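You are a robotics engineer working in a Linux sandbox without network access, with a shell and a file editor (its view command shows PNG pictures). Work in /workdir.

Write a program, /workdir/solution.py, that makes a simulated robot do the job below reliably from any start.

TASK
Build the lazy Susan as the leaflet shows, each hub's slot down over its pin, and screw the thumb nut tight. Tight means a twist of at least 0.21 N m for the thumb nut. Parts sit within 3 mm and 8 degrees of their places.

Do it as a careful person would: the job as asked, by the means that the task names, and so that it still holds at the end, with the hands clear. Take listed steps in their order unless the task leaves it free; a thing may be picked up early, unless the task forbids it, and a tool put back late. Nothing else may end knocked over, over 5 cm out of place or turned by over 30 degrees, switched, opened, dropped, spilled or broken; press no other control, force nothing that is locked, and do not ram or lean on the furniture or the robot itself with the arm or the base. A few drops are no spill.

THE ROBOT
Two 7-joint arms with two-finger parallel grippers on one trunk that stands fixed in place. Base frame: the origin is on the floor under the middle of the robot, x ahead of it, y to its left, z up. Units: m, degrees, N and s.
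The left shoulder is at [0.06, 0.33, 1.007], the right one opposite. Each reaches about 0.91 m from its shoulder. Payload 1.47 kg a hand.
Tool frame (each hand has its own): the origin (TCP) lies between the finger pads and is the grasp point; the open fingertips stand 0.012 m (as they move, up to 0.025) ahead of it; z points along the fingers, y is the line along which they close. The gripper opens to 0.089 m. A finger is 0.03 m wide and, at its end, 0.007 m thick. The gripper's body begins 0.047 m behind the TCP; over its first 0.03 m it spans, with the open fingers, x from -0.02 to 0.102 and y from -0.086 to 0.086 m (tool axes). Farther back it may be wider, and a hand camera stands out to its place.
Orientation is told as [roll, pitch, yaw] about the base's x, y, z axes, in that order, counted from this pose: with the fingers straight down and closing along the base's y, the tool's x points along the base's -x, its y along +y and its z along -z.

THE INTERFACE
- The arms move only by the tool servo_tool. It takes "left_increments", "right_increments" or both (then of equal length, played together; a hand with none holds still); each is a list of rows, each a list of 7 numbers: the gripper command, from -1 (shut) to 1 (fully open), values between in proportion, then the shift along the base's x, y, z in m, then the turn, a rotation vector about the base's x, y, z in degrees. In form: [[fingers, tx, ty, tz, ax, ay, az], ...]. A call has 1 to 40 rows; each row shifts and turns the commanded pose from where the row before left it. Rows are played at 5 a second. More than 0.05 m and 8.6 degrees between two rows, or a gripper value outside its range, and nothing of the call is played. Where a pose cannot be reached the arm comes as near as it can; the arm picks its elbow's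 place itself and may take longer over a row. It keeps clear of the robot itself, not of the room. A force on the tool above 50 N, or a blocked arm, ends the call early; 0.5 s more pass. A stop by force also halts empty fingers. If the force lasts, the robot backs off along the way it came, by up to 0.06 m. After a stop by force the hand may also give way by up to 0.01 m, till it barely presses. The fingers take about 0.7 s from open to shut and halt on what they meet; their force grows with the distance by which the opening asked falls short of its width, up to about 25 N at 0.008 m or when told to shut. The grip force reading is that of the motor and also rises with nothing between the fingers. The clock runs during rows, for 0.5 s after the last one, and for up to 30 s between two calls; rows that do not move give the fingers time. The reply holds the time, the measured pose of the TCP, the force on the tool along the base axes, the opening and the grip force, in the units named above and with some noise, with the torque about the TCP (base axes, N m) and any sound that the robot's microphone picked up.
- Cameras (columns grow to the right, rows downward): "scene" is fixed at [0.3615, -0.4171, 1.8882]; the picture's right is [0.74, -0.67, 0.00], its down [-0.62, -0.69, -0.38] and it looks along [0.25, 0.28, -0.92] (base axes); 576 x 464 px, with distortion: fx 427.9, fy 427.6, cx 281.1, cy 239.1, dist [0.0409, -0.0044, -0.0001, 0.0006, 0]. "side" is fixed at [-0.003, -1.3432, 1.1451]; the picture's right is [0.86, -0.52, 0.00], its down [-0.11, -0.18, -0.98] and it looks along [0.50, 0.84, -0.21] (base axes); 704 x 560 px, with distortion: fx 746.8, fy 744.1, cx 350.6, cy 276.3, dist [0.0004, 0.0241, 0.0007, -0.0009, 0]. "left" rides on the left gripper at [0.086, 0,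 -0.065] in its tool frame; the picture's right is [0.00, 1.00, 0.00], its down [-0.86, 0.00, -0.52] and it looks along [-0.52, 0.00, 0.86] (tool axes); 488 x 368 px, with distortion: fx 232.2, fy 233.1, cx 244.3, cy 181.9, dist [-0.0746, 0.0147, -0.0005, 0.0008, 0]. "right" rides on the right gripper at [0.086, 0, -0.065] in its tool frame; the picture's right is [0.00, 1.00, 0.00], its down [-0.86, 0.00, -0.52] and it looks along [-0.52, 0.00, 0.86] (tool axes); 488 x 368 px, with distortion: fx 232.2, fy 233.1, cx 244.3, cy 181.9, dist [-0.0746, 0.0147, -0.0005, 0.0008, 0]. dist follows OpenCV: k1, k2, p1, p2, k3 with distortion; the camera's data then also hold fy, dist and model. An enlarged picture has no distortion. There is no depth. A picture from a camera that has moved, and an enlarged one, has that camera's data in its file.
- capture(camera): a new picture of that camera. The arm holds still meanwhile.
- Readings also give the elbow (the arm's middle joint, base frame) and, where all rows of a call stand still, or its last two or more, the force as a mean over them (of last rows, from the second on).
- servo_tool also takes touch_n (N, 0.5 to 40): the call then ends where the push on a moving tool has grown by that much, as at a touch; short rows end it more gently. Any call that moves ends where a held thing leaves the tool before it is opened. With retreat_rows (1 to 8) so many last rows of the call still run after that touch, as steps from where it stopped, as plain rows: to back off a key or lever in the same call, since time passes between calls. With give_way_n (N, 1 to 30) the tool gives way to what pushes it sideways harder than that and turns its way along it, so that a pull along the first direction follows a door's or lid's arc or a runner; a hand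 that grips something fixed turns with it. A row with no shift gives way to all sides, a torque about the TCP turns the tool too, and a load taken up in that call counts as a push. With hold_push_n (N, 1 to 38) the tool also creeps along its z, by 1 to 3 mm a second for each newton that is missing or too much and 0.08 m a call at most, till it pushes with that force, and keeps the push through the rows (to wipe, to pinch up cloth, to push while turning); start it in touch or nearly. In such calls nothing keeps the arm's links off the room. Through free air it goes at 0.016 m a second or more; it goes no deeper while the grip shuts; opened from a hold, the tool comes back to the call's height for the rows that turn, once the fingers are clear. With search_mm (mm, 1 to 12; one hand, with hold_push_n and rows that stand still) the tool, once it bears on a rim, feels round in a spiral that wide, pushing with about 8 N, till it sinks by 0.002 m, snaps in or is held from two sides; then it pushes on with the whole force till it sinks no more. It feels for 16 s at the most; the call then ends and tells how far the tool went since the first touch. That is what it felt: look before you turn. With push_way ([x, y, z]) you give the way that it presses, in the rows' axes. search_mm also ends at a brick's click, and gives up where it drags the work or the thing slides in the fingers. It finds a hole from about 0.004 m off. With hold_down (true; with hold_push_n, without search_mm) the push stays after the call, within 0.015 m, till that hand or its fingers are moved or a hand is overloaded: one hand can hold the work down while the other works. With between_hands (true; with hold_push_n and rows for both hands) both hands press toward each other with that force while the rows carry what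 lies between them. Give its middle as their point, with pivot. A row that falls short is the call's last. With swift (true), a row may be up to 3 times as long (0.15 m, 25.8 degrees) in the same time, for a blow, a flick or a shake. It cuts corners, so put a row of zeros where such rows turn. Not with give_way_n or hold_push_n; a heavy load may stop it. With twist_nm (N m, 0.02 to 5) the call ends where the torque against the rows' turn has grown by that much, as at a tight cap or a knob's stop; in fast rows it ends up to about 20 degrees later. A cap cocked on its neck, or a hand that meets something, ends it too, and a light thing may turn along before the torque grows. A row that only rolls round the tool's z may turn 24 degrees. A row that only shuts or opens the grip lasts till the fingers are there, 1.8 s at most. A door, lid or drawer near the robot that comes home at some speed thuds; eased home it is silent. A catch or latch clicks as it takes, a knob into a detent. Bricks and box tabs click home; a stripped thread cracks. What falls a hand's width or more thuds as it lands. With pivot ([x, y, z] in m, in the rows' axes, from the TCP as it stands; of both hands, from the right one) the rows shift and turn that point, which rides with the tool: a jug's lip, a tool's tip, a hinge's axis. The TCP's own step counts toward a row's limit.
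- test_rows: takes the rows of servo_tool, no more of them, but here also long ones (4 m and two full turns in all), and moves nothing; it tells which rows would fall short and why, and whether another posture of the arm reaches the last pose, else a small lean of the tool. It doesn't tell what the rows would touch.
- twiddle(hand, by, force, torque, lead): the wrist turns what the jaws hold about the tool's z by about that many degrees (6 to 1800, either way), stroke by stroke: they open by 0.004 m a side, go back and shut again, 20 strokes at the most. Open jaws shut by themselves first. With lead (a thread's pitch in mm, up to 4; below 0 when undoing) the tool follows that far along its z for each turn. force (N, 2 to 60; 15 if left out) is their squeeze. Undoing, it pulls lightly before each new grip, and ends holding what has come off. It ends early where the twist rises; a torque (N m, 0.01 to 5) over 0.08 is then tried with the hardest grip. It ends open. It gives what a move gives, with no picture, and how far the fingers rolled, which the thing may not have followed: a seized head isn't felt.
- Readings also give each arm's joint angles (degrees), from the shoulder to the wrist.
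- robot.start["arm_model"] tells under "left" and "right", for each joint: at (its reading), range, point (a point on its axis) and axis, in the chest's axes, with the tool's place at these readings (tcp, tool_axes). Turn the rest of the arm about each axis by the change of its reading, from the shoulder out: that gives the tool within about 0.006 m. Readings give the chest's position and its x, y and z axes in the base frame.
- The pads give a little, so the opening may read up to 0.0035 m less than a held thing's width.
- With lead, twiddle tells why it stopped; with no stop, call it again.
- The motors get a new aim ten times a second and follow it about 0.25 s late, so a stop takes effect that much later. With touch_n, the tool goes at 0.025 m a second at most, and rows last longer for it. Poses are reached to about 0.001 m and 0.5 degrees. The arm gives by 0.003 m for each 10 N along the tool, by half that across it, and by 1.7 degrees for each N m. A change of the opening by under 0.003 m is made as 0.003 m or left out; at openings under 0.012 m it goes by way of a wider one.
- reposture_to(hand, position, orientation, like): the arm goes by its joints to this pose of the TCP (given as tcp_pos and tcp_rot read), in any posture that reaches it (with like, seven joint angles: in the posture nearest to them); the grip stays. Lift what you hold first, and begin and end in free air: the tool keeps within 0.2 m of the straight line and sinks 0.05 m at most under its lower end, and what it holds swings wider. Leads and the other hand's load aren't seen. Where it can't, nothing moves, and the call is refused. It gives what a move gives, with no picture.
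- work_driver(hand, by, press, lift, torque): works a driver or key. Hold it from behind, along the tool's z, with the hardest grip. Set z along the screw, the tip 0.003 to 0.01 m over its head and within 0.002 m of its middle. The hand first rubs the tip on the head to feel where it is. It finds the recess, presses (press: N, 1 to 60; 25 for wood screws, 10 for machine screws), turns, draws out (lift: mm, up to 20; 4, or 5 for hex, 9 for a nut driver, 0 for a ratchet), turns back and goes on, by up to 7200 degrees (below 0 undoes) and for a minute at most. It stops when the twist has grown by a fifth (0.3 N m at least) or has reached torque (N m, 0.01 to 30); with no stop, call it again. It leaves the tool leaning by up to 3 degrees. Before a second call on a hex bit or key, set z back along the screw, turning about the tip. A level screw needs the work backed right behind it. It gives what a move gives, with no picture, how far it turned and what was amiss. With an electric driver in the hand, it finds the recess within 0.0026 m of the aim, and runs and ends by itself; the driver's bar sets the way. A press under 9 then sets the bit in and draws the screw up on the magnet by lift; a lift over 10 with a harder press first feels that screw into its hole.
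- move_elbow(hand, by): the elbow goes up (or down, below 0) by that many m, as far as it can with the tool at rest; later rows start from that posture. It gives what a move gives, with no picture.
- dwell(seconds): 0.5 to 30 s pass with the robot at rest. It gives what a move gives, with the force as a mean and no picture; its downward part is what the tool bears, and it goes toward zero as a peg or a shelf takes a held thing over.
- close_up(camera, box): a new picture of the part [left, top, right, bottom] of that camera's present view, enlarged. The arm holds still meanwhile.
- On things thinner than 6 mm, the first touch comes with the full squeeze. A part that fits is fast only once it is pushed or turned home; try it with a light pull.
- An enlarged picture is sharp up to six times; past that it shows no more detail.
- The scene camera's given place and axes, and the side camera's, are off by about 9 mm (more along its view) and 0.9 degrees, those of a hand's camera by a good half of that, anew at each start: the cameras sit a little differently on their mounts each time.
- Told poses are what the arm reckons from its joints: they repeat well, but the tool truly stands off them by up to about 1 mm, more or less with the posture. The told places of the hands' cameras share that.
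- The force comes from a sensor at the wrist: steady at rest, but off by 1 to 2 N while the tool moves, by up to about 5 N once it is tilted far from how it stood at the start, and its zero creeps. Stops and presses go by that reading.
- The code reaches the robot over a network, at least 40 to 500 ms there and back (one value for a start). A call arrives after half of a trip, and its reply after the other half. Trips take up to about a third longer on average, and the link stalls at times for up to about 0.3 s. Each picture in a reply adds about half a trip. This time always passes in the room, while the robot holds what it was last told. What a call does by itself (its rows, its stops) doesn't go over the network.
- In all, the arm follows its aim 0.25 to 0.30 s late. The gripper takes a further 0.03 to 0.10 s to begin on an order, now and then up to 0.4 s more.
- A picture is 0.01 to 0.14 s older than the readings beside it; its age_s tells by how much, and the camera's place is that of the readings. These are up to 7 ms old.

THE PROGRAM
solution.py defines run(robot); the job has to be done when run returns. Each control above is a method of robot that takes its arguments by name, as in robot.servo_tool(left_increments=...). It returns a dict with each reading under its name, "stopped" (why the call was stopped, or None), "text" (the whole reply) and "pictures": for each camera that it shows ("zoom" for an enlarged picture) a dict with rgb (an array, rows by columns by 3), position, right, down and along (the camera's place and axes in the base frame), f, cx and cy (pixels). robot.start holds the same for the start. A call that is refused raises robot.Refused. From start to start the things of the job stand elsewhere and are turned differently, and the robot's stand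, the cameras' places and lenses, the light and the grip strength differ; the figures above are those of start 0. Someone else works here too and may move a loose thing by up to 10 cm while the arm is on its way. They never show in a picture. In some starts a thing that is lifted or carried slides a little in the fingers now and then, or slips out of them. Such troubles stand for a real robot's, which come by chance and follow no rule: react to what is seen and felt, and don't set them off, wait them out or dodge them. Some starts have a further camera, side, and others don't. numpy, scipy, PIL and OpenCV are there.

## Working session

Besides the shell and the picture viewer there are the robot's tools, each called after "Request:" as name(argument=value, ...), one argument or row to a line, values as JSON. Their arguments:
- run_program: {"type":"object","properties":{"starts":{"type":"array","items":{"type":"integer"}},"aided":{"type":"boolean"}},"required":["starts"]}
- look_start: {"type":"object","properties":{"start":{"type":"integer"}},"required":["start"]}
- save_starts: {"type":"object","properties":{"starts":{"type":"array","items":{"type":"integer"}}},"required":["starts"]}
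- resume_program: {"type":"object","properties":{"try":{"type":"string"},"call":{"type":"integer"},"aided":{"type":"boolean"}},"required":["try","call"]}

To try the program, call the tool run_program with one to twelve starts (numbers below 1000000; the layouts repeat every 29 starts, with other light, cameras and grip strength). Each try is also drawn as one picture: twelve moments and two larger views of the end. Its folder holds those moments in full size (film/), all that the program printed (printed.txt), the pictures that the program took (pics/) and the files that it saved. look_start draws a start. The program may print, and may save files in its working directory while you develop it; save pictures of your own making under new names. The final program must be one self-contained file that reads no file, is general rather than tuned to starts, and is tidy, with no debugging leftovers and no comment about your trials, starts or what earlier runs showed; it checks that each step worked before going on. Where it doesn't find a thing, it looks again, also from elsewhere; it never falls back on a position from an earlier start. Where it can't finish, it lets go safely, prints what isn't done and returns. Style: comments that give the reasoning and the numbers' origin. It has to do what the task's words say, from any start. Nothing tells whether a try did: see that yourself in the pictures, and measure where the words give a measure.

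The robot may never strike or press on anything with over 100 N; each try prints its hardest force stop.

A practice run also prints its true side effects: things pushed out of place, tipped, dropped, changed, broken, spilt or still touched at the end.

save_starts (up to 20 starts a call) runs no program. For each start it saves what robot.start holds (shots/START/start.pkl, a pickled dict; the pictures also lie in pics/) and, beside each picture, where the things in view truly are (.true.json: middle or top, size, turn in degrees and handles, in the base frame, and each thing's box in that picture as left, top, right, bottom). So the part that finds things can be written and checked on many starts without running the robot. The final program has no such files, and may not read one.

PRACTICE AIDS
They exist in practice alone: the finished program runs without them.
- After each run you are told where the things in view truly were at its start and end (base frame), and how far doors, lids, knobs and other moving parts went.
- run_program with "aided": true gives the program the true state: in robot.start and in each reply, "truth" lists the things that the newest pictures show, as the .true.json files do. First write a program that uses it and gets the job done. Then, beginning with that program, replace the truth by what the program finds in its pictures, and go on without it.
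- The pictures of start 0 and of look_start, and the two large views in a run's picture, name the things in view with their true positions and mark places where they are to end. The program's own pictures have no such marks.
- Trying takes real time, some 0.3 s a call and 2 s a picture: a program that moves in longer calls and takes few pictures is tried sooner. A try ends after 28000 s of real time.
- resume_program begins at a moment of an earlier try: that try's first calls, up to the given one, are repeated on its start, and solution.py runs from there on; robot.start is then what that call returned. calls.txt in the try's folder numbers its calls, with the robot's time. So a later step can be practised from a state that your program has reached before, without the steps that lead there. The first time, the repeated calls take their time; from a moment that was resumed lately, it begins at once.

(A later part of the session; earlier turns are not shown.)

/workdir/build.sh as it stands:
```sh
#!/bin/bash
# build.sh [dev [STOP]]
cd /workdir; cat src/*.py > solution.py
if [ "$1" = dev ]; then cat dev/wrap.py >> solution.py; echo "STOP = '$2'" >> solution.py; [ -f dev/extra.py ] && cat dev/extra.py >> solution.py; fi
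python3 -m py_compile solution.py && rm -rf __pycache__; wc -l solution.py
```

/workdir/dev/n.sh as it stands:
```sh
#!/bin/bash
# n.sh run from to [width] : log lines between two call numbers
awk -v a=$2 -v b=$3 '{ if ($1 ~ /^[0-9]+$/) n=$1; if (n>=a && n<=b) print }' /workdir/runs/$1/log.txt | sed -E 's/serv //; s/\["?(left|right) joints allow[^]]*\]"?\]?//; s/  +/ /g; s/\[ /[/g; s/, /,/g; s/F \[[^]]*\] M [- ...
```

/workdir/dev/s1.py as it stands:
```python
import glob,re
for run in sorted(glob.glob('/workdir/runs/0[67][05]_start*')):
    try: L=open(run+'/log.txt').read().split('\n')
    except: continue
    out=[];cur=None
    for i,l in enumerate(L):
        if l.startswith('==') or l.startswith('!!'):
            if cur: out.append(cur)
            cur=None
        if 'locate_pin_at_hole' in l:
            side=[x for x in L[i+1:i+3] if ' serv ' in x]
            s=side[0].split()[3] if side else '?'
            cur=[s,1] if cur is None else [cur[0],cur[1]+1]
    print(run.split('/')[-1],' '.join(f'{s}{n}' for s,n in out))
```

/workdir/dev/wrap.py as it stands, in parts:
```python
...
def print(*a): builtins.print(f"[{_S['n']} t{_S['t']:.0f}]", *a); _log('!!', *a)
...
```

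```bash
cd /workdir; sed -i 's#0\[67\]\[05\]_start#075_start#' dev/s1.py; python3 dev/s1.py; for r in runs/075_*; do echo "$r moved $(grep -c moved $r/log.txt) over: $(grep '~ over' $r/log.txt | awk '{printf "%s ", $4}')"; done; grep -h calibrate_on_base runs/075_*/log.txt | sed -E 's/.*\] \[([^]]*)\] ([-0-9.]+) ([0-9.]+)\)/\1 \2 \3/' | paste - -; dev/n.sh 075_start168 20 75 120
```

```text
075_start168 l2 r2
075_start172 l2 r2
075_start178 l2 r2
075_start179 l2 r2
075_start180 r2 l2
075_start181 l2 r2
075_start182 r2 l2
075_start183 r2 l2
runs/075_start168 moved 5 over: 0.3 0.4 0.1 0.2 -0.0 0.2 0.1 -0.2 0.5 
runs/075_start172 moved 4 over: 0.5 0.4 0.3 0.1 -0.0 -0.0 0.2 -0.0 0.6 
runs/075_start178 moved 4 over: 0.2 0.4 0.2 0.1 0.0 0.1 -0.2 -0.1 0.3 
runs/075_start179 moved 5 over: 0.7 0.5 0.6 0.5 -0.1 -0.0 -0.3 -0.3 0.4 
runs/075_start180 moved 8 over: 0.5 0.3 0.4 0.0 -0.2 -0.2 -0.3 -0.1 0.4 
runs/075_start181 moved 5 over: 0.7 0.6 0.1 0.0 -0.3 -0.4 0.1 -0.1 -0.1 
runs/075_start182 moved 2 over: 0.7 -0.1 -0.3 -0.5 -0.6 -0.0 -0.2 -0.2 -0.2 
runs/075_start183 moved 8 over: 0.4 0.1 0.2 0.1 -0.0 -0.0 -0.4 -0.6 0.2 
 0.7275 -0.1046  0.7827 5.099 0.935	 0.7275 -0.1047  0.7828 4.984 0.888
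 0.7764 -0.1082  0.7828 7.032 0.955	 0.776  -0.1087  0.7826 6.971 0.869
 0.7398 -0.1245  0.7826 -0.088 0.955	 0.7406 -0.1246  0.7827 -0.165 0.925
 0.7344 -0.1174  0.7818 -1.800 0.919	 0.7345 -0.117   0.7825 -1.913 0.907
 0.7353 -0.0967  0.7825 -9.305 0.952	 0.7351 -0.0965  0.7823 -9.341 0.936
 0.737  -0.1059  0.7829 -2.031 0.918	 0.7357 -0.1055  0.7822 -2.068 0.907
 0.7354 -0.0953  0.7821 -3.786 0.943	 0.7349 -0.095   0.7819 -3.770 0.925
 0.7492 -0.1089  0.7817 0.768 0.910	 0.7491 -0.1078  0.784  0.827 0.926
21 t48 l 5 [0.7161 -0.0336 0.8927] az-47 o 0.0888 [-6 52 37 98 -28 -16 -11] 
23 t51 l 6 [0.6206 -0.1048 0.8327] az-21 o 0.02 [54 49 -6 103 42 -34 -17] 
25 t52 l 1 [0.6195 -0.1057 0.833 ] az-21 o 0.02 [54 49 -6 103 42 -34 -17] 
27 t54 l 1 [0.6196 -0.1056 0.833 ] az-21 o 0.02 [54 49 -6 103 42 -34 -17] 
 ~ moved 1.3 in 5
 ~ locate_base V20 -> ([0.7282 -0.1049 0.782 ] 5.590 0.907)
 ~ locate_base V22 -> ([0.7277 -0.1061 0.782 ] 5.654 0.868)
 ~ locate_base V28 -> ([0.7279 -0.1042 0.782 ] 5.370 0.946)
 ~ calibrate_on_base (V20 V22 V28) -> ([-0.0041 -0.0024 0.0077 -0.0086 -0.002 0.017 0.0001] [0.7275 -0.1047 0.7828] 4.98
== stand the pole in the base
29 t58 l 13 [0.5503 0.3198 0.8898] az-1 o 0.02 [13 15 -13 159 -2 -54 4] 
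30 t62 r 11 [0.4886 -0.1029 0.8345] az28 o 0.0 [12 29 16 157 3 -65 -9] 
 ~ map 31 hub(0.571,0.134;0.98) ring(0.557,0.206;0.94) pole(0.566,-0.069;0.74) pin(0.739,0.073;0.67) pin(0.697,-0.266;0.
 ~ locate_lying_pole V32 -> ([0.5655 -0.0608 0.759 ] 86.009 [0.9284 0.4846 0.2772])
 ~ locate_lying_pole V32 -> ([0.5656 -0.0611 0.759 ] 266.094 [0.9194 0.5458 0.6091])
33 t67 r 4 [0.488 -0.104 0.9144] az28 o 0.034 [10 7 19 162 2 -48 -3] 
34 t71 repo r 0 [0.5656 -0.0609 0.9094] az176 o 0.034 [23 41 2 67 9 92 117] 
35 t72 r 5 [0.5912 -0.0632 0.8217] az176 o 0.034 [22 51 1 64 9 85 115] 
37 t74 r 1 [0.5911 -0.0632 0.8217] az176 o 0.034 [22 51 1 64 9 85 115] 
 ~ moved 0.1 in 3
 ~ locate_lying_pole V38 -> ([0.5654 -0.0596 0.759 ] 266.152 [0.8376 0.5508 0.2025])
39 t76 r 3 [0.5831 -0.0607 0.8031] az176 o 0.034 [22 51 1 68 9 82 115] 
40 t78 r 8 [0.5727 -0.0599 0.776 ] az176 o 0.034 [23 50 1 72 9 77 114] touch 
41 t80 r 3 [0.5727 -0.06 0.776 ] az175 o 0.0189 [23 50 2 73 10 76 114] 
42 t82 r 5 [0.5727 -0.0603 0.8057] az175 o 0.0189 [23 48 1 72 10 80 114] 
43 t84 r 7 [0.5723 -0.0603 0.976 ] az175 o 0.0189 [22 43 1 52 10 104 118] 
44 t87 r 13 [0.5724 -0.0599 0.9758] az-97 o 0.0189 [28 36 11 65 -22 95 46] 
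45 t90 r 13 [0.5721 -0.0602 0.9762] az-11 o 0.0189 [12 10 21 109 -26 48 -32] 
46 t94 r 14 [0.6627 -0.1215 0.9816] az73 o 0.0189 [-32 36 37 107 89 64 -140] 
47 t96 r 4 [0.7214 -0.1234 1.0105] az73 o 0.0189 [-26 42 35 92 84 62 -130] 
48 t97 r 4 [0.7219 -0.1227 0.9347] az73 o 0.0189 [-25 50 33 90 83 62 -137] 
49 t101 l 13 [0.6098 -0.0852 0.8005] az-28 o 0.0888 [42 52 2 110 20 -47 -8] 
51 t104 l 6 [0.6898 0.0208 0.8112] az-42 o 0.0888 [9 54 8 105 -33 -42 7] 
 ~ locate_tang (V50 V52) -> ([0.7271 -0.1059 0.8243] R[0.7 -0.1 11.3] [0.7362 -0.1109 0.7854] 5.070 0.234)
!! stand the pole in the base: the tang and the socket are not to be seen
53 t108 l 11 [0.5493 0.3196 0.89 ] az-1 o 0.0888 [7 14 -6 160 -1 -54 2] 
54 t110 r 4 [0.7216 -0.1233 1.0102] az73 o 0.0189 [-26 42 35 92 84 62 -130] 
55 t112 r 4 [0.6628 -0.1215 0.9818] az73 o 0.0189 [-32 35 37 107 89 64 -140] 
56 t115 r 14 [0.5717 -0.0604 0.9762] az-11 o 0.0189 [12 10 22 109 -26 48 -32] 
57 t118 r 13 [0.5728 -0.0599 0.9759] az-97 o 0.0189 [28 36 11 65 -22 96 46] 
58 t122 r 13 [0.5733 -0.0601 0.9764] az176 o 0.0189 [22 44 2 51 9 105 119] 
59 t124 r 7 [0.5723 -0.0603 0.8052] az175 o 0.0189 [21 48 4 73 8 79 115] 
60 t128 r 14 [0.5725 -0.0601 0.7762] az175 o 0.0189 [22 50 3 74 8 76 114] touch ['stop 12 (right hand): the force on the
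61 t129 r 3 [0.5727 -0.06 0.7762] az175 o 0.0308 [22 50 3 74 8 76 114] 
62 t131 r 4 [0.5723 -0.0598 0.8211] az175 o 0.0308 [22 46 3 72 8 80 115] 
63 t136 r 16 [0.55 -0.4405 0.8897] az-13 o 0.0308 [46 33 -66 155 -21 -56 37] 
64 t138 repo r 0 [0.55 -0.441 0.8896] az-13 o 0.0308 [-7 15 -6 157 -1 -51 2] 
65 t141 l 7 [0.5199 0.1396 0.8901] az-30 o 0.0 [11 11 3 157 -19 -44 4] 
67 t144 l 7 [0.5499 0.3204 0.8896] az-1 o 0.0 [6 14 -5 159 -1 -54 2] 
68 t147 r 12 [0.4813 -0.0793 0.8346] az7 o 0.0 [35 32 17 147 47 -65 -9] 
70 t149 r 1 [0.4814 -0.0795 0.8347] az7 o 0.0 [35 32 17 147 47 -65 -9] 
 ~ moved 0.2 in 3
 ~ map 71 hub(0.571,0.135;0.98) pole(0.569,-0.063;0.76) pin(0.692,-0.268;0.75) pin(0.737,0.072;0.75) shelf(0.749,0.231;0
 ~ locate_lying_pole V72 -> ([0.5653 -0.0599 0.759 ] 86.100 [0.9421 0.404 0.3392])
 ~ locate_lying_pole V72 -> ([0.5653 -0.0605 0.759 ] 266.212 [0.9562 0.4613 0.5583])
73 t154 r 4 [0.4812 -0.0794 0.9151] az7 o 0.034 [36 15 19 148 58 -53 -20] 
74 t158 repo r 0 [0.5652 -0.0605 0.9093] az176 o 0.034 [22 41 3 67 8 92 117] 
75 t159 r 5 [0.5906 -0.0621 0.8217] az177 o 0.034 [22 51 2 63 8 85 115] 
```

```bash
cd /workdir; dev/n.sh 075_start179 133 146 200; cat > dev/s2.py <<'EOF'
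import glob,re,collections
sh=collections.defaultdict(list)
for run in sorted(glob.glob('/workdir/runs/075_start*')):
    for l in open(run+'/log.txt'):
        m=re.match(r'\s*~ (locate_\w+).* ([0-9.]+)\)\s*$',l)
        if m: sh[m[1]].append((float(m[2]),run[-3:]))
for k,v in sh.items(): print(k,len(v),sorted(v)[:6])
EOF
python3 dev/s2.py
```

```text
133 t226 r 13 [0.5491 -0.4402 0.8893] az-13 o 0.0423 [-31 16 20 157 4 -52 -7] 
134 t227 move r 0 [0.5494 -0.4401 0.8897] az-13 o 0.0423 [-31 16 20 157 4 -52 -7] ['right hand out of reach,approached as far as the arm can: row 1']
135 t228 move r 0 [0.5493 -0.4401 0.8896] az-13 o 0.0423 [-31 16 20 157 4 -52 -7] ['right hand out of reach,approached as far as the arm can: row 1']
136 t230 r 7 [0.5934 -0.2586 0.8806] az7 o 0.0423 [-18 23 29 149 9 -51 -14] 
137 t233 r 8 [0.658 -0.1416 1.0802] az18 o 0.0423 [-6 2 27 127 17 -10 -16] 
138 t235 r 3 [0.6571 -0.1391 1.0775] az16 o 0.0423 [22 3 3 126 38 -12 -32] 
139 t237 r 2 [0.6571 -0.1396 1.0779] az16 o 0.0 [37 6 -8 114 92 -10 -84] ['heard: thud','stop 2 (right hand): the held thing left the tool; the commanded pose is now the measured one']
!! fit the lower hub: the hub slipped out of the fingers
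140 t238 r 8 [0.6551 -0.1454 1.0715] az16 o 0.0 [44 7 -17 111 108 -9 -100] ['stop 1 (right hand): the held thing left the tool; the commanded pose is now the measured one']
!! fit the lower hub: the right arm was stopped: stop 1 (right hand): the held thing left the tool; the commanded pose is now the measured one
141 t241 r 8 [0.5932 -0.2586 0.8801] az8 o 0.0 [82 24 -72 136 162 26 -141] 
142 t243 r 7 [0.5501 -0.4395 0.8901] az-12 o 0.0 [80 24 -89 143 160 26 -139] 
143 t247 repo r 0 [0.55 -0.4391 0.8902] az-12 o 0.0 [-7 15 -7 157 -2 -52 3] 
144 t250 l 7 [0.5195 0.1393 0.8903] az-10 o 0.0 [28 12 8 154 33 -45 -10] 
146 t252 l 7 [0.5505 0.3205 0.8895] az-1 o 0.0 [5 14 -4 159 -1 -54 2] 
locate_base 48 [(0.773, '183'), (0.817, '183'), (0.85, '168'), (0.868, '168'), (0.879, '172'), (0.898, '179')]
locate_tang 9 [(0.234, '168'), (0.796, '172'), (0.798, '179'), (0.807, '180'), (0.833, '181'), (0.843, '183')]
locate_lying_pin 17 [(0.756, '179'), (0.845, '183'), (0.893, '172'), (0.893, '181'), (0.917, '168'), (0.917, '181')]
locate_pin_at_hole 32 [(0.792, '179'), (0.8, '181'), (0.828, '172'), (0.853, '178'), (0.854, '179'), (0.855, '179')]
locate_pin_in_hole 33 [(0.606, '183'), (0.75, '172'), (0.75, '172'), (0.75, '179'), (0.786, '168'), (0.788, '172')]
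locate_lying 166 [(0.709, '182'), (0.738, '179'), (0.75, '172'), (0.759, '183'), (0.762, '180'), (0.775, '181')]
locate_notch 17 [(0.297, '179'), (0.394, '183'), (0.416, '178'), (0.421, '179'), (0.423, '181'), (0.423, '182')]
locate_held 82 [(0.739, '172'), (0.74, '183'), (0.75, '179'), (0.771, '183'), (0.792, '168'), (0.8, '183')]
locate_pole_top 82 [(0.842, '168'), (0.846, '168'), (0.846, '181'), (0.848, '178'), (0.855, '172'), (0.867, '179')]
```

```bash
cd /workdir; ./build.sh; grep -n "open(\|pickle\|truth\|STOP\|_log" solution.py; python3 -m pyflakes solution.py 2>&1 | head; awk 'length>140' solution.py | wc -l; cp solution.py dev/clean_076.py
```

```text
2100 solution.py
1480:            self.lay_in_the_open(hand, thing, foot, axes)
1519:    def lay_in_the_open(self, hand, thing, place, axes):
1674:            self.lay_in_the_open(hand, thing, middle, along)
python3.13: No module named pyflakes
0
```

Request:
run_program(
  starts=[184,185,186,187,188,189,190,191,192,193,194,195],
)

```text
start 184: the program ran to its end; ended at 1213 s after 612 calls; force stops 0; side effects: none; picture: runs/076_start184/film.png
truly, at the start (base frame, m): carousel base middle [0.737, -0.098, 0.761], turned -92.0 degrees; carousel pole middle [0.568, -0.143, 0.759], turned 5.0 degrees; shelf pin middle [0.668, 0.062, 0.757], turned -91.0 degrees; shelf hub middle [0.58, 0.11, 0.751], turned -79.0 degrees; bearing ring middle [0.584, 0.175, 0.744], turned -99.0 degrees; carousel shelf middle [0.755, 0.225, 0.755], turned -90.0 degrees; shelf collar middle [0.571, 0.322, 0.747], turned -73.0 degrees; shelf pin middle [0.646, -0.302, 0.757], turned -54.0 degrees; shelf hub middle [0.664, -0.378, 0.751], turned -95.0 degrees; bearing ring middle [0.671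, -0.487, 0.744], turned -83.0 degrees; carousel shelf middle [0.846, -0.443, 0.755], turned -89.0 degrees; shelf collar middle [0.661, -0.55, 0.747], turned -118.0 degrees; pivot plate middle [0.652, 0.411, 0.746], turned -96.0 degrees; thumb nut middle [0.569, -0.529, 0.747], turned -120.0 degrees; pole rest middle [0.569, -0.142, 0.749], turned -85.0 degrees; pin rest middle [0.668, 0.062, 0.748], turned -91.0 degrees
truly, at the end (base frame, m): carousel base middle [0.737, -0.098, 0.761], turned -92.0 degrees; carousel pole middle [0.737, -0.098, 0.892], turned 85.0 degrees; shelf pin middle [0.737, -0.098, 0.801], turned -97.0 degrees; shelf hub middle [0.737, -0.098, 0.807], turned -98.0 degrees; bearing ring middle [0.737, -0.098, 0.822], turned -118.0 degrees; carousel shelf middle [0.737, -0.098, 0.841], turned -117.0 degrees; shelf collar middle [0.737, -0.098, 0.863], turned -109.0 degrees; shelf pin middle [0.736, -0.098, 0.916], turned -96.0 degrees; shelf hub middle [0.737, -0.098, 0.922], turned -96.0 degrees; bearing ring middle [0.736, -0.097, 0.937], turned -53.0 degrees; carousel shelf middle [0.737, -0.097, 0.956], turned -65.0 degrees; shelf collar middle [0.737, -0.097, 0.978], turned -81.0 degrees; pivot plate middle [0.737, -0.097, 1.013], turned -131.0 degrees; thumb nut middle [0.737, -0.098, 1.026], turned -77.0 degrees; pin rest middle [0.646, -0.302, 0.748], turned -54.0 degrees; pin rest middle [0.668, 0.062, 0.748], turned -91.0 degrees
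The thumb nut took 0.28 N m.
The lazy Susan is built.

start 185: the program ran to its end; ended at 1262 s after 643 calls; force stops 0; side effects: none; picture: runs/076_start185/film.png
truly, at the start (base frame, m): carousel base middle [0.802, -0.084, 0.761], turned -84.0 degrees; carousel pole middle [0.574, -0.121, 0.759], turned 7.0 degrees; shelf pin middle [0.736, 0.078, 0.757], turned -61.0 degrees; shelf hub middle [0.562, 0.084, 0.751], turned -109.0 degrees; bearing ring middle [0.591, 0.207, 0.744], turned -75.0 degrees; carousel shelf middle [0.772, 0.258, 0.755], turned -92.0 degrees; shelf collar middle [0.559, 0.143, 0.747], turned -90.0 degrees; shelf pin middle [0.666, -0.284, 0.757], turned -109.0 degrees; shelf hub middle [0.655, -0.366, 0.751], turned -87.0 degrees; bearing ring middle [0.558, -0.312, 0.744], turned -99.0 degrees; carousel shelf middle [0.866, -0.373, 0.755], turned -100.0 degrees; shelf collar middle [0.557, -0.474, 0.747], turned -61.0 degrees; pivot plate middle [0.578, 0.389, 0.746], turned -79.0 degrees; thumb nut middle [0.555, -0.578, 0.747], turned -58.0 degrees; pole rest middle [0.574, -0.121, 0.749], turned -83.0 degrees; pin rest middle [0.666, -0.284, 0.748], turned -109.0 degrees
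truly, at the end (base frame, m): carousel base middle [0.802, -0.084, 0.761], turned -84.0 degrees; carousel pole middle [0.802, -0.084, 0.892], turned 93.0 degrees; shelf pin middle [0.803, -0.084, 0.801], turned -88.0 degrees; shelf hub middle [0.802, -0.084, 0.807], turned -88.0 degrees; bearing ring middle [0.802, -0.084, 0.937], turned -94.0 degrees; carousel shelf middle [0.802, -0.084, 0.956], turned -113.0 degrees; shelf collar middle [0.803, -0.084, 0.863], turned -102.0 degrees; shelf pin middle [0.803, -0.084, 0.916], turned -89.0 degrees; shelf hub middle [0.802, -0.084, 0.922], turned -90.0 degrees; bearing ring middle [0.802, -0.084, 0.822], turned -88.0 degrees; carousel shelf middle [0.803, -0.084, 0.841], turned -87.0 degrees; shelf collar middle [0.802, -0.084, 0.978], turned -27.0 degrees; pivot plate middle [0.802, -0.083, 1.013], turned -117.0 degrees; thumb nut middle [0.802, -0.084, 1.026], turned -11.0 degrees; pin rest middle [0.666, -0.284, 0.748], turned -109.0 degrees; pin rest middle [0.736, 0.079, 0.748], turned -61.0 degrees
The thumb nut took 0.33 N m.
The lazy Susan is built.

start 186: the program ran to its end; ended at 1130 s after 563 calls; force stops 0; side effects: none; picture: runs/076_start186/film.png
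truly, at the start (base frame, m): carousel base middle [0.72, -0.076, 0.761], turned -90.0 degrees; carousel pole middle [0.573, -0.131, 0.759], turned -1.0 degrees; shelf pin middle [0.711, 0.067, 0.757], turned -94.0 degrees; shelf hub middle [0.596, 0.137, 0.751], turned -84.0 degrees; bearing ring middle [0.579, 0.211, 0.744], turned -86.0 degrees; carousel shelf middle [0.766, 0.242, 0.755], turned -89.0 degrees; shelf collar middle [0.59, 0.278, 0.747], turned -115.0 degrees; shelf pin middle [0.635, -0.232, 0.757], turned -78.0 degrees; shelf hub middle [0.664, -0.333, 0.751], turned -91.0 degrees; bearing ring middle [0.584, -0.383, 0.744], turned -103.0 degrees; carousel shelf middle [0.876, -0.391, 0.755], turned -67.0 degrees; shelf collar middle [0.615, -0.469, 0.747], turned -81.0 degrees; pivot plate middle [0.573, 0.366, 0.746], turned -85.0 degrees; thumb nut middle [0.575, -0.528, 0.747], turned -71.0 degrees; pole rest middle [0.574, -0.131, 0.749], turned -91.0 degrees; pin rest middle [0.635, -0.231, 0.748], turned -78.0 degrees
truly, at the end (base frame, m): carousel base middle [0.72, -0.076, 0.761], turned -90.0 degrees; carousel pole middle [0.72, -0.075, 0.892], turned 87.0 degrees; shelf pin middle [0.719, -0.075, 0.801], turned -94.0 degrees; shelf hub middle [0.72, -0.075, 0.807], turned -95.0 degrees; bearing ring middle [0.72, -0.075, 0.822], turned -108.0 degrees; carousel shelf middle [0.72, -0.075, 0.841], turned -116.0 degrees; shelf collar middle [0.72, -0.075, 0.863], turned -143.0 degrees; shelf pin middle [0.721, -0.075, 0.916], turned -95.0 degrees; shelf hub middle [0.72, -0.076, 0.922], turned -95.0 degrees; bearing ring middle [0.72, -0.076, 0.937], turned -79.0 degrees; carousel shelf middle [0.719, -0.075, 0.956], turned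 -45.0 degrees; shelf collar middle [0.72, -0.075, 0.978], turned -48.0 degrees; pivot plate middle [0.719, -0.075, 1.013], turned -123.0 degrees; thumb nut middle [0.72, -0.075, 1.026], turned -27.0 degrees; pin rest middle [0.635, -0.231, 0.748], turned -78.0 degrees; pin rest middle [0.711, 0.067, 0.748], turned -94.0 degrees
The thumb nut took 0.28 N m.
The lazy Susan is built.

start 187: the program ran to its end; ended at 1207 s after 586 calls; force stops 0; side effects: none; picture: runs/076_start187/film.png
truly, at the start (base frame, m): carousel base middle [0.736, -0.083, 0.761], turned -94.0 degrees; carousel pole middle [0.557, -0.118, 0.759], turned 5.0 degrees; shelf pin middle [0.644, 0.066, 0.757], turned -93.0 degrees; shelf hub middle [0.564, 0.065, 0.751], turned -91.0 degrees; bearing ring middle [0.56, 0.166, 0.744], turned -114.0 degrees; carousel shelf middle [0.755, 0.225, 0.755], turned -90.0 degrees; shelf collar middle [0.567, 0.303, 0.747], turned -85.0 degrees; shelf pin middle [0.684, -0.258, 0.757], turned -86.0 degrees; shelf hub middle [0.573, -0.321, 0.751], turned -85.0 degrees; bearing ring middle [0.556, -0.395, 0.744], turned -88.0 degrees; carousel shelf middle [0.787, -0.474, 0.755], turned -116.0 degrees; shelf collar middle [0.559, -0.467, 0.747], turned -119.0 degrees; pivot plate middle [0.665, 0.407, 0.746], turned -103.0 degrees; thumb nut middle [0.577, -0.526, 0.747], turned -76.0 degrees; pole rest middle [0.558, -0.117, 0.749], turned -85.0 degrees; pin rest middle [0.684, -0.258, 0.748], turned -86.0 degrees
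truly, at the end (base frame, m): carousel base middle [0.736, -0.083, 0.761], turned -94.0 degrees; carousel pole middle [0.736, -0.082, 0.892], turned 84.0 degrees; shelf pin middle [0.736, -0.082, 0.801], turned -97.0 degrees; shelf hub middle [0.737, -0.082, 0.807], turned -97.0 degrees; bearing ring middle [0.736, -0.082, 0.822], turned -131.0 degrees; carousel shelf middle [0.736, -0.083, 0.841], turned -116.0 degrees; shelf collar middle [0.736, -0.083, 0.863], turned -115.0 degrees; shelf pin middle [0.736, -0.082, 0.916], turned -97.0 degrees; shelf hub middle [0.736, -0.082, 0.922], turned -97.0 degrees; bearing ring middle [0.735, -0.083, 0.937], turned -62.0 degrees; carousel shelf middle [0.735, -0.083, 0.956], turned -88.0 degrees; shelf collar middle [0.735, -0.083, 0.978], turned -88.0 degrees; pivot plate middle [0.736, -0.082, 1.013], turned -148.0 degrees; thumb nut middle [0.736, -0.082, 1.026], turned -38.0 degrees; pin rest middle [0.684, -0.258, 0.748], turned -86.0 degrees; pin rest middle [0.644, 0.066, 0.748], turned -93.0 degrees
fit the upper collar: the collar is not where it was seen
fit the upper collar: the collar is not where it was seen
The thumb nut took 0.38 N m.
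The lazy Susan is built.

start 188: the program ran to its end; ended at 1117 s after 576 calls; force stops 0; side effects: none; picture: runs/076_start188/film.png
truly, at the start (base frame, m): carousel base middle [0.753, -0.083, 0.761], turned -92.0 degrees; carousel pole middle [0.553, -0.128, 0.759], turned 1.0 degrees; shelf pin middle [0.658, 0.071, 0.757], turned -87.0 degrees; shelf hub middle [0.574, 0.06, 0.751], turned -67.0 degrees; bearing ring middle [0.566, 0.143, 0.744], turned -79.0 degrees; carousel shelf middle [0.755, 0.239, 0.755], turned -91.0 degrees; shelf collar middle [0.558, 0.212, 0.747], turned -97.0 degrees; shelf pin middle [0.647, -0.247, 0.757], turned -110.0 degrees; shelf hub middle [0.58, -0.335, 0.751], turned -112.0 degrees; bearing ring middle [0.645, -0.332, 0.744], turned -88.0 degrees; carousel shelf middle [0.835, -0.362, 0.755], turned -86.0 degrees; shelf collar middle [0.572, -0.422, 0.747], turned -103.0 degrees; pivot plate middle [0.565, 0.355, 0.746], turned -110.0 degrees; thumb nut middle [0.617, -0.598, 0.747], turned -80.0 degrees; pole rest middle [0.554, -0.127, 0.749], turned -89.0 degrees; pin rest middle [0.658, 0.072, 0.748], turned -87.0 degrees
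truly, at the end (base frame, m): carousel base middle [0.753, -0.083, 0.761], turned -92.0 degrees; carousel pole middle [0.753, -0.083, 0.892], turned 85.0 degrees; shelf pin middle [0.753, -0.083, 0.801], turned -97.0 degrees; shelf hub middle [0.753, -0.083, 0.807], turned -97.0 degrees; bearing ring middle [0.753, -0.083, 0.937], turned -93.0 degrees; carousel shelf middle [0.753, -0.083, 0.956], turned -118.0 degrees; shelf collar middle [0.753, -0.082, 0.863], turned -117.0 degrees; shelf pin middle [0.753, -0.083, 0.916], turned -95.0 degrees; shelf hub middle [0.753, -0.083, 0.922], turned -96.0 degrees; bearing ring middle [0.753, -0.083, 0.822], turned -72.0 degrees; carousel shelf middle [0.753, -0.083, 0.841], turned -68.0 degrees; shelf collar middle [0.753, -0.083, 0.978], turned -76.0 degrees; pivot plate middle [0.753, -0.082, 1.013], turned -155.0 degrees; thumb nut middle [0.753, -0.083, 1.026], turned -28.0 degrees; pin rest middle [0.647, -0.247, 0.748], turned -110.0 degrees; pin rest middle [0.658, 0.072, 0.748], turned -88.0 degrees
The thumb nut took 0.29 N m.
The lazy Susan is built.

start 189: the program ran to its end; ended at 1219 s after 607 calls; force stops 0; side effects: none; picture: runs/076_start189/film.png
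truly, at the start (base frame, m): carousel base middle [0.765, -0.097, 0.761], turned -99.0 degrees; carousel pole middle [0.56, -0.106, 0.759], turned -3.0 degrees; shelf pin middle [0.637, 0.06, 0.757], turned -86.0 degrees; shelf hub middle [0.575, 0.131, 0.751], turned -62.0 degrees; bearing ring middle [0.57, 0.21, 0.744], turned -88.0 degrees; carousel shelf middle [0.761, 0.248, 0.755], turned -90.0 degrees; shelf collar middle [0.551, 0.27, 0.747], turned -94.0 degrees; shelf pin middle [0.652, -0.255, 0.757], turned -89.0 degrees; shelf hub middle [0.608, -0.339, 0.751], turned -83.0 degrees; bearing ring middle [0.665, -0.488, 0.744], turned -96.0 degrees; carousel shelf middle [0.855, -0.398, 0.755], turned -99.0 degrees; shelf collar middle [0.554, -0.415, 0.747], turned -70.0 degrees; pivot plate middle [0.581, 0.337, 0.746], turned -93.0 degrees; thumb nut middle [0.637, -0.427, 0.747], turned -79.0 degrees; pole rest middle [0.561, -0.105, 0.749], turned -93.0 degrees; pin rest middle [0.652, -0.255, 0.748], turned -89.0 degrees
truly, at the end (base frame, m): carousel base middle [0.765, -0.097, 0.761], turned -99.0 degrees; carousel pole middle [0.765, -0.097, 0.892], turned 79.0 degrees; shelf pin middle [0.765, -0.097, 0.916], turned -102.0 degrees; shelf hub middle [0.765, -0.097, 0.922], turned -103.0 degrees; bearing ring middle [0.765, -0.097, 0.822], turned -100.0 degrees; carousel shelf middle [0.764, -0.097, 0.956], turned -117.0 degrees; shelf collar middle [0.764, -0.097, 0.978], turned -118.0 degrees; shelf pin middle [0.764, -0.096, 0.801], turned -103.0 degrees; shelf hub middle [0.764, -0.096, 0.807], turned -102.0 degrees; bearing ring middle [0.764, -0.097, 0.937], turned -67.0 degrees; carousel shelf middle [0.765, -0.097, 0.841],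 turned -80.0 degrees; shelf collar middle [0.765, -0.097, 0.863], turned -46.0 degrees; pivot plate middle [0.764, -0.096, 1.013], turned -131.0 degrees; thumb nut middle [0.765, -0.097, 1.026], turned -52.0 degrees; pin rest middle [0.652, -0.254, 0.748], turned -90.0 degrees; pin rest middle [0.637, 0.06, 0.748], turned -86.0 degrees
The thumb nut took 0.42 N m.
The lazy Susan is built.

start 190: the program ran to its end; ended at 1119 s after 567 calls; force stops 0; side effects: none; picture: runs/076_start190/film.png
truly, at the start (base frame, m): carousel base middle [0.724, -0.109, 0.761], turned -88.0 degrees; carousel pole middle [0.571, -0.102, 0.759], turned 4.0 degrees; shelf pin middle [0.697, 0.04, 0.757], turned -90.0 degrees; shelf hub middle [0.575, 0.112, 0.751], turned -75.0 degrees; bearing ring middle [0.583, 0.192, 0.744], turned -65.0 degrees; carousel shelf middle [0.755, 0.225, 0.755], turned -90.0 degrees; shelf collar middle [0.558, 0.269, 0.747], turned -86.0 degrees; shelf pin middle [0.638, -0.278, 0.757], turned -80.0 degrees; shelf hub middle [0.636, -0.408, 0.751], turned -77.0 degrees; bearing ring middle [0.555, -0.363, 0.744], turned -101.0 degrees; carousel shelf middle [0.851, -0.395, 0.755], turned -102.0 degrees; shelf collar middle [0.548, -0.463, 0.747], turned -97.0 degrees; pivot plate middle [0.699, 0.418, 0.746], turned -123.0 degrees; thumb nut middle [0.608, -0.524, 0.747], turned -65.0 degrees; pole rest middle [0.572, -0.101, 0.749], turned -86.0 degrees; pin rest middle [0.638, -0.277, 0.748], turned -80.0 degrees
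truly, at the end (base frame, m): carousel base middle [0.724, -0.108, 0.761], turned -88.0 degrees; carousel pole middle [0.724, -0.108, 0.892], turned 89.0 degrees; shelf pin middle [0.725, -0.108, 0.801], turned -91.0 degrees; shelf hub middle [0.724, -0.108, 0.807], turned -90.0 degrees; bearing ring middle [0.723, -0.108, 0.937], turned -86.0 degrees; carousel shelf middle [0.723, -0.108, 0.956], turned -118.0 degrees; shelf collar middle [0.723, -0.108, 0.978], turned -117.0 degrees; shelf pin middle [0.723, -0.108, 0.916], turned -92.0 degrees; shelf hub middle [0.724, -0.108, 0.922], turned -93.0 degrees; bearing ring middle [0.724, -0.108, 0.822], turned -83.0 degrees; carousel shelf middle [0.724, -0.108, 0.841], turned -83.0 degrees; shelf collar middle [0.724, -0.108, 0.863], turned -63.0 degrees; pivot plate middle [0.723, -0.108, 1.013], turned -168.0 degrees; thumb nut middle [0.724, -0.108, 1.026], turned -30.0 degrees; pin rest middle [0.638, -0.277, 0.748], turned -80.0 degrees; pin rest middle [0.697, 0.041, 0.748], turned -90.0 degrees
The thumb nut took 0.34 N m.
The lazy Susan is built.

start 191: the program ran to its end; ended at 1240 s after 602 calls; force stops 0; side effects: none; picture: runs/076_start191/film.png
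truly, at the start (base frame, m): carousel base middle [0.774, -0.105, 0.761], turned -97.0 degrees; carousel pole middle [0.572, -0.128, 0.759], turned -8.0 degrees; shelf pin middle [0.659, 0.058, 0.757], turned -98.0 degrees; shelf hub middle [0.562, 0.099, 0.751], turned -89.0 degrees; bearing ring middle [0.549, 0.165, 0.744], turned -87.0 degrees; carousel shelf middle [0.759, 0.232, 0.755], turned -93.0 degrees; shelf collar middle [0.55, 0.27, 0.747], turned -74.0 degrees; shelf pin middle [0.654, -0.276, 0.757], turned -83.0 degrees; shelf hub middle [0.572, -0.329, 0.751], turned -91.0 degrees; bearing ring middle [0.554, -0.399, 0.744], turned -92.0 degrees; carousel shelf middle [0.821, -0.441, 0.755], turned -92.0 degrees; shelf collar middle [0.549, -0.47, 0.747], turned -105.0 degrees; pivot plate middle [0.559, 0.378, 0.746], turned -81.0 degrees; thumb nut middle [0.646, -0.449, 0.747], turned -87.0 degrees; pole rest middle [0.573, -0.127, 0.749], turned -98.0 degrees; pin rest middle [0.654, -0.275, 0.748], turned -83.0 degrees
truly, at the end (base frame, m): carousel base middle [0.774, -0.105, 0.761], turned -97.0 degrees; carousel pole middle [0.774, -0.105, 0.892], turned 80.0 degrees; shelf pin middle [0.775, -0.105, 0.801], turned -101.0 degrees; shelf hub middle [0.774, -0.105, 0.807], turned -101.0 degrees; bearing ring middle [0.774, -0.106, 0.822], turned -103.0 degrees; carousel shelf middle [0.775, -0.106, 0.841], turned -120.0 degrees; shelf collar middle [0.774, -0.105, 0.863], turned -101.0 degrees; shelf pin middle [0.774, -0.106, 0.916], turned -100.0 degrees; shelf hub middle [0.775, -0.106, 0.922], turned -100.0 degrees; bearing ring middle [0.775, -0.105, 0.937], turned -70.0 degrees; carousel shelf middle [0.774, -0.106, 0.956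], turned -67.0 degrees; shelf collar middle [0.774, -0.105, 0.978], turned -72.0 degrees; pivot plate middle [0.774, -0.105, 1.013], turned -124.0 degrees; thumb nut middle [0.774, -0.106, 1.026], turned -64.0 degrees; pin rest middle [0.654, -0.276, 0.748], turned -83.0 degrees; pin rest middle [0.659, 0.057, 0.748], turned -98.0 degrees
The thumb nut took 0.37 N m.
The lazy Susan is built.

start 192: the program ran to its end; ended at 1325 s after 633 calls; force stops 0; side effects: none; picture: runs/076_start192/film.png
truly, at the start (base frame, m): carousel base middle [0.782, -0.096, 0.761], turned -81.0 degrees; carousel pole middle [0.564, -0.07, 0.759], turned 0.0 degrees; shelf pin middle [0.716, 0.077, 0.757], turned -99.0 degrees; shelf hub middle [0.588, 0.128, 0.751], turned -91.0 degrees; bearing ring middle [0.585, 0.213, 0.744], turned -81.0 degrees; carousel shelf middle [0.77, 0.243, 0.755], turned -89.0 degrees; shelf collar middle [0.566, 0.276, 0.747], turned -90.0 degrees; shelf pin middle [0.641, -0.312, 0.757], turned -81.0 degrees; shelf hub middle [0.57, -0.31, 0.751], turned -110.0 degrees; bearing ring middle [0.573, -0.396, 0.744], turned -91.0 degrees; carousel shelf middle [0.849, -0.436, 0.755], turned -95.0 degrees; shelf collar middle [0.67, -0.397, 0.747], turned -113.0 degrees; pivot plate middle [0.586, 0.338, 0.746], turned -94.0 degrees; thumb nut middle [0.584, -0.54, 0.747], turned -115.0 degrees; pole rest middle [0.565, -0.069, 0.749], turned -90.0 degrees; pin rest middle [0.641, -0.311, 0.748], turned -81.0 degrees
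truly, at the end (base frame, m): carousel base middle [0.782, -0.096, 0.761], turned -81.0 degrees; carousel pole middle [0.782, -0.096, 0.892], turned 97.0 degrees; shelf pin middle [0.783, -0.096, 0.801], turned -84.0 degrees; shelf hub middle [0.783, -0.096, 0.922], turned -85.0 degrees; bearing ring middle [0.783, -0.096, 0.937], turned -92.0 degrees; carousel shelf middle [0.783, -0.096, 0.841], turned -116.0 degrees; shelf collar middle [0.782, -0.096, 0.978], turned -144.0 degrees; shelf pin middle [0.783, -0.096, 0.916], turned -84.0 degrees; shelf hub middle [0.782, -0.096, 0.807], turned -84.0 degrees; bearing ring middle [0.782, -0.096, 0.822], turned -69.0 degrees; carousel shelf middle [0.783, -0.096, 0.956], turned -72.0 degrees; shelf collar middle [0.783, -0.097, 0.863], turned -91.0 degrees; pivot plate middle [0.782, -0.095, 1.013], turned -131.0 degrees; thumb nut middle [0.782, -0.096, 1.026], turned -76.0 degrees; pin rest middle [0.64, -0.311, 0.748], turned -82.0 degrees; pin rest middle [0.716, 0.077, 0.748], turned -99.0 degrees
The thumb nut took 0.30 N m.
The lazy Susan is built.

start 193: the program ran to its end; ended at 1465 s after 752 calls; force stops 0; side effects: none; picture: runs/076_start193/film.png
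truly, at the start (base frame, m): carousel base middle [0.789, -0.094, 0.761], turned -88.0 degrees; carousel pole middle [0.557, -0.14, 0.759], turned -1.0 degrees; shelf pin middle [0.627, 0.079, 0.757], turned -59.0 degrees; shelf hub middle [0.556, 0.139, 0.751], turned -94.0 degrees; bearing ring middle [0.561, 0.207, 0.744], turned -81.0 degrees; carousel shelf middle [0.764, 0.253, 0.755], turned -89.0 degrees; shelf collar middle [0.596, 0.264, 0.747], turned -83.0 degrees; shelf pin middle [0.673, -0.262, 0.757], turned -78.0 degrees; shelf hub middle [0.653, -0.334, 0.751], turned -107.0 degrees; bearing ring middle [0.559, -0.401, 0.744], turned -72.0 degrees; carousel shelf middle [0.857, -0.455, 0.755], turned -75.0 degrees; shelf collar middle [0.588, -0.464, 0.747], turned -90.0 degrees; pivot plate middle [0.589, 0.331, 0.746], turned -95.0 degrees; thumb nut middle [0.642, -0.484, 0.747], turned -60.0 degrees; pin rest middle [0.627, 0.079, 0.748], turned -59.0 degrees; pole rest middle [0.558, -0.14, 0.749], turned -91.0 degrees
truly, at the end (base frame, m): carousel base middle [0.789, -0.094, 0.761], turned -88.0 degrees; carousel pole middle [0.789, -0.094, 0.892], turned 90.0 degrees; shelf pin middle [0.79, -0.094, 0.916], turned 88.0 degrees; shelf hub middle [0.79, -0.094, 0.922], turned -93.0 degrees; bearing ring middle [0.789, -0.094, 0.822], turned -104.0 degrees; carousel shelf middle [0.79, -0.094, 0.841], turned -117.0 degrees; shelf collar middle [0.789, -0.094, 0.863], turned -125.0 degrees; shelf pin middle [0.79, -0.094, 0.801], turned -92.0 degrees; shelf hub middle [0.789, -0.094, 0.807], turned -92.0 degrees; bearing ring middle [0.789, -0.095, 0.937], turned -48.0 degrees; carousel shelf middle [0.789, -0.095, 0.956], turned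 -52.0 degrees; shelf collar middle [0.789, -0.095, 0.978], turned -61.0 degrees; pivot plate middle [0.789, -0.093, 1.013], turned -121.0 degrees; thumb nut middle [0.789, -0.094, 1.026], turned -34.0 degrees; pin rest middle [0.673, -0.262, 0.748], turned -78.0 degrees; pin rest middle [0.627, 0.078, 0.748], turned -59.0 degrees
fit the upper pin: the pin slipped out of the fingers
The thumb nut took 0.35 N m.
The lazy Susan is built.

start 194: the program ran to its end; ended at 1195 s after 596 calls; force stops 0; side effects: none; picture: runs/076_start194/film.png
truly, at the start (base frame, m): carousel base middle [0.772, -0.109, 0.761], turned -94.0 degrees; carousel pole middle [0.55, -0.118, 0.759], turned 1.0 degrees; shelf pin middle [0.674, 0.071, 0.757], turned -67.0 degrees; shelf hub middle [0.561, 0.1, 0.751], turned -100.0 degrees; bearing ring middle [0.582, 0.168, 0.744], turned -77.0 degrees; carousel shelf middle [0.756, 0.26, 0.755], turned -91.0 degrees; shelf collar middle [0.575, 0.296, 0.747], turned -106.0 degrees; shelf pin middle [0.672, -0.269, 0.757], turned -85.0 degrees; shelf hub middle [0.573, -0.305, 0.751], turned -101.0 degrees; bearing ring middle [0.566, -0.376, 0.744], turned -99.0 degrees; carousel shelf middle [0.77, -0.442, 0.755], turned -90.0 degrees; shelf collar middle [0.566, -0.488, 0.747], turned -99.0 degrees; pivot plate middle [0.573, 0.365, 0.746], turned -85.0 degrees; thumb nut middle [0.585, -0.585, 0.747], turned -109.0 degrees; pole rest middle [0.551, -0.118, 0.749], turned -89.0 degrees; pin rest middle [0.672, -0.269, 0.748], turned -85.0 degrees
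truly, at the end (base frame, m): carousel base middle [0.772, -0.109, 0.761], turned -95.0 degrees; carousel pole middle [0.772, -0.109, 0.892], turned 83.0 degrees; shelf pin middle [0.773, -0.109, 0.916], turned -98.0 degrees; shelf hub middle [0.772, -0.109, 0.922], turned -98.0 degrees; bearing ring middle [0.772, -0.108, 0.822], turned -94.0 degrees; carousel shelf middle [0.772, -0.109, 0.956], turned -120.0 degrees; shelf collar middle [0.772, -0.109, 0.978], turned -135.0 degrees; shelf pin middle [0.773, -0.109, 0.801], turned -98.0 degrees; shelf hub middle [0.772, -0.109, 0.807], turned -98.0 degrees; bearing ring middle [0.772, -0.109, 0.937], turned -80.0 degrees; carousel shelf middle [0.773, -0.109, 0.841], turned -67.0 degrees; shelf collar middle [0.772, -0.11, 0.863], turned -67.0 degrees; pivot plate middle [0.772, -0.108, 1.013], turned -127.0 degrees; thumb nut middle [0.772, -0.109, 1.026], turned -65.0 degrees; pin rest middle [0.672, -0.269, 0.748], turned -84.0 degrees; pin rest middle [0.673, 0.072, 0.748], turned -67.0 degrees
The thumb nut took 0.37 N m.
The lazy Susan is built.

start 195: the program ran to its end; ended at 1248 s after 643 calls; force stops 0; side effects: none; picture: runs/076_start195/film.png
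truly, at the start (base frame, m): carousel base middle [0.802, -0.106, 0.761], turned -88.0 degrees; carousel pole middle [0.588, -0.111, 0.759], turned 0.0 degrees; shelf pin middle [0.638, 0.067, 0.757], turned -112.0 degrees; shelf hub middle [0.57, 0.081, 0.751], turned -83.0 degrees; bearing ring middle [0.579, 0.21, 0.744], turned -99.0 degrees; carousel shelf middle [0.767, 0.254, 0.755], turned -83.0 degrees; shelf collar middle [0.57, 0.289, 0.747], turned -110.0 degrees; shelf pin middle [0.758, -0.281, 0.757], turned -73.0 degrees; shelf hub middle [0.577, -0.334, 0.751], turned -96.0 degrees; bearing ring middle [0.663, -0.276, 0.744], turned -97.0 degrees; carousel shelf middle [0.763, -0.468, 0.755], turned -87.0 degrees; shelf collar middle [0.582, -0.494, 0.747], turned -102.0 degrees; pivot plate middle [0.563, 0.385, 0.746], turned -81.0 degrees; thumb nut middle [0.568, -0.577, 0.747], turned -91.0 degrees; pole rest middle [0.589, -0.111, 0.749], turned -90.0 degrees; pin rest middle [0.638, 0.067, 0.748], turned -112.0 degrees
truly, at the end (base frame, m): carousel base middle [0.802, -0.106, 0.761], turned -88.0 degrees; carousel pole middle [0.802, -0.106, 0.892], turned 90.0 degrees; shelf pin middle [0.803, -0.106, 0.916], turned -89.0 degrees; shelf hub middle [0.802, -0.106, 0.807], turned -90.0 degrees; bearing ring middle [0.802, -0.106, 0.937], turned -119.0 degrees; carousel shelf middle [0.803, -0.106, 0.841], turned -111.0 degrees; shelf collar middle [0.802, -0.107, 0.978], turned -125.0 degrees; shelf pin middle [0.803, -0.106, 0.801], turned -90.0 degrees; shelf hub middle [0.802, -0.106, 0.922], turned -89.0 degrees; bearing ring middle [0.803, -0.106, 0.822], turned -89.0 degrees; carousel shelf middle [0.802, -0.107, 0.956],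 turned -61.0 degrees; shelf collar middle [0.802, -0.106, 0.863], turned -69.0 degrees; pivot plate middle [0.802, -0.105, 1.013], turned -120.0 degrees; thumb nut middle [0.802, -0.106, 1.026], turned -46.0 degrees; pin rest middle [0.758, -0.282, 0.748], turned -73.0 degrees; pin rest middle [0.638, 0.066, 0.748], turned -112.0 degrees
The thumb nut took 0.29 N m.
The lazy Susan is built.
```

```bash
cd /workdir && cmp solution.py dev/clean_076.py && echo same && python3 -m py_compile solution.py && wc -l solution.py && grep -n -i -E "open\(|np\.load|pickle|imwrite|imread|truth|TODO|debug" solution.py | head -20; ls runs | tail -14; for d in runs/076_start*; do echo "== $d"; tail -n 4 $d/printed.txt; done
```

```text
same
2100 solution.py
1480:            self.lay_in_the_open(hand, thing, foot, axes)
1519:    def lay_in_the_open(self, hand, thing, place, axes):
1674:            self.lay_in_the_open(hand, thing, middle, along)
075_start182
075_start183
076_start184
076_start185
076_start186
076_start187
076_start188
076_start189
076_start190
076_start191
076_start192
076_start193
076_start194
076_start195
== runs/076_start184
The thumb nut took 0.28 N m.
The lazy Susan is built.
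== runs/076_start185
The thumb nut took 0.33 N m.
The lazy Susan is built.
== runs/076_start186
The thumb nut took 0.28 N m.
The lazy Susan is built.
== runs/076_start187
fit the upper collar: the collar is not where it was seen
fit the upper collar: the collar is not where it was seen
The thumb nut took 0.38 N m.
The lazy Susan is built.
== runs/076_start188
The thumb nut took 0.29 N m.
The lazy Susan is built.
== runs/076_start189
The thumb nut took 0.42 N m.
The lazy Susan is built.
== runs/076_start190
The thumb nut took 0.34 N m.
The lazy Susan is built.
== runs/076_start191
The thumb nut took 0.37 N m.
The lazy Susan is built.
== runs/076_start192
The thumb nut took 0.30 N m.
The lazy Susan is built.
== runs/076_start193
fit the upper pin: the pin slipped out of the fingers
The thumb nut took 0.35 N m.
The lazy Susan is built.
== runs/076_start194
The thumb nut took 0.37 N m.
The lazy Susan is built.
== runs/076_start195
The thumb nut took 0.29 N m.
The lazy Susan is built.
```

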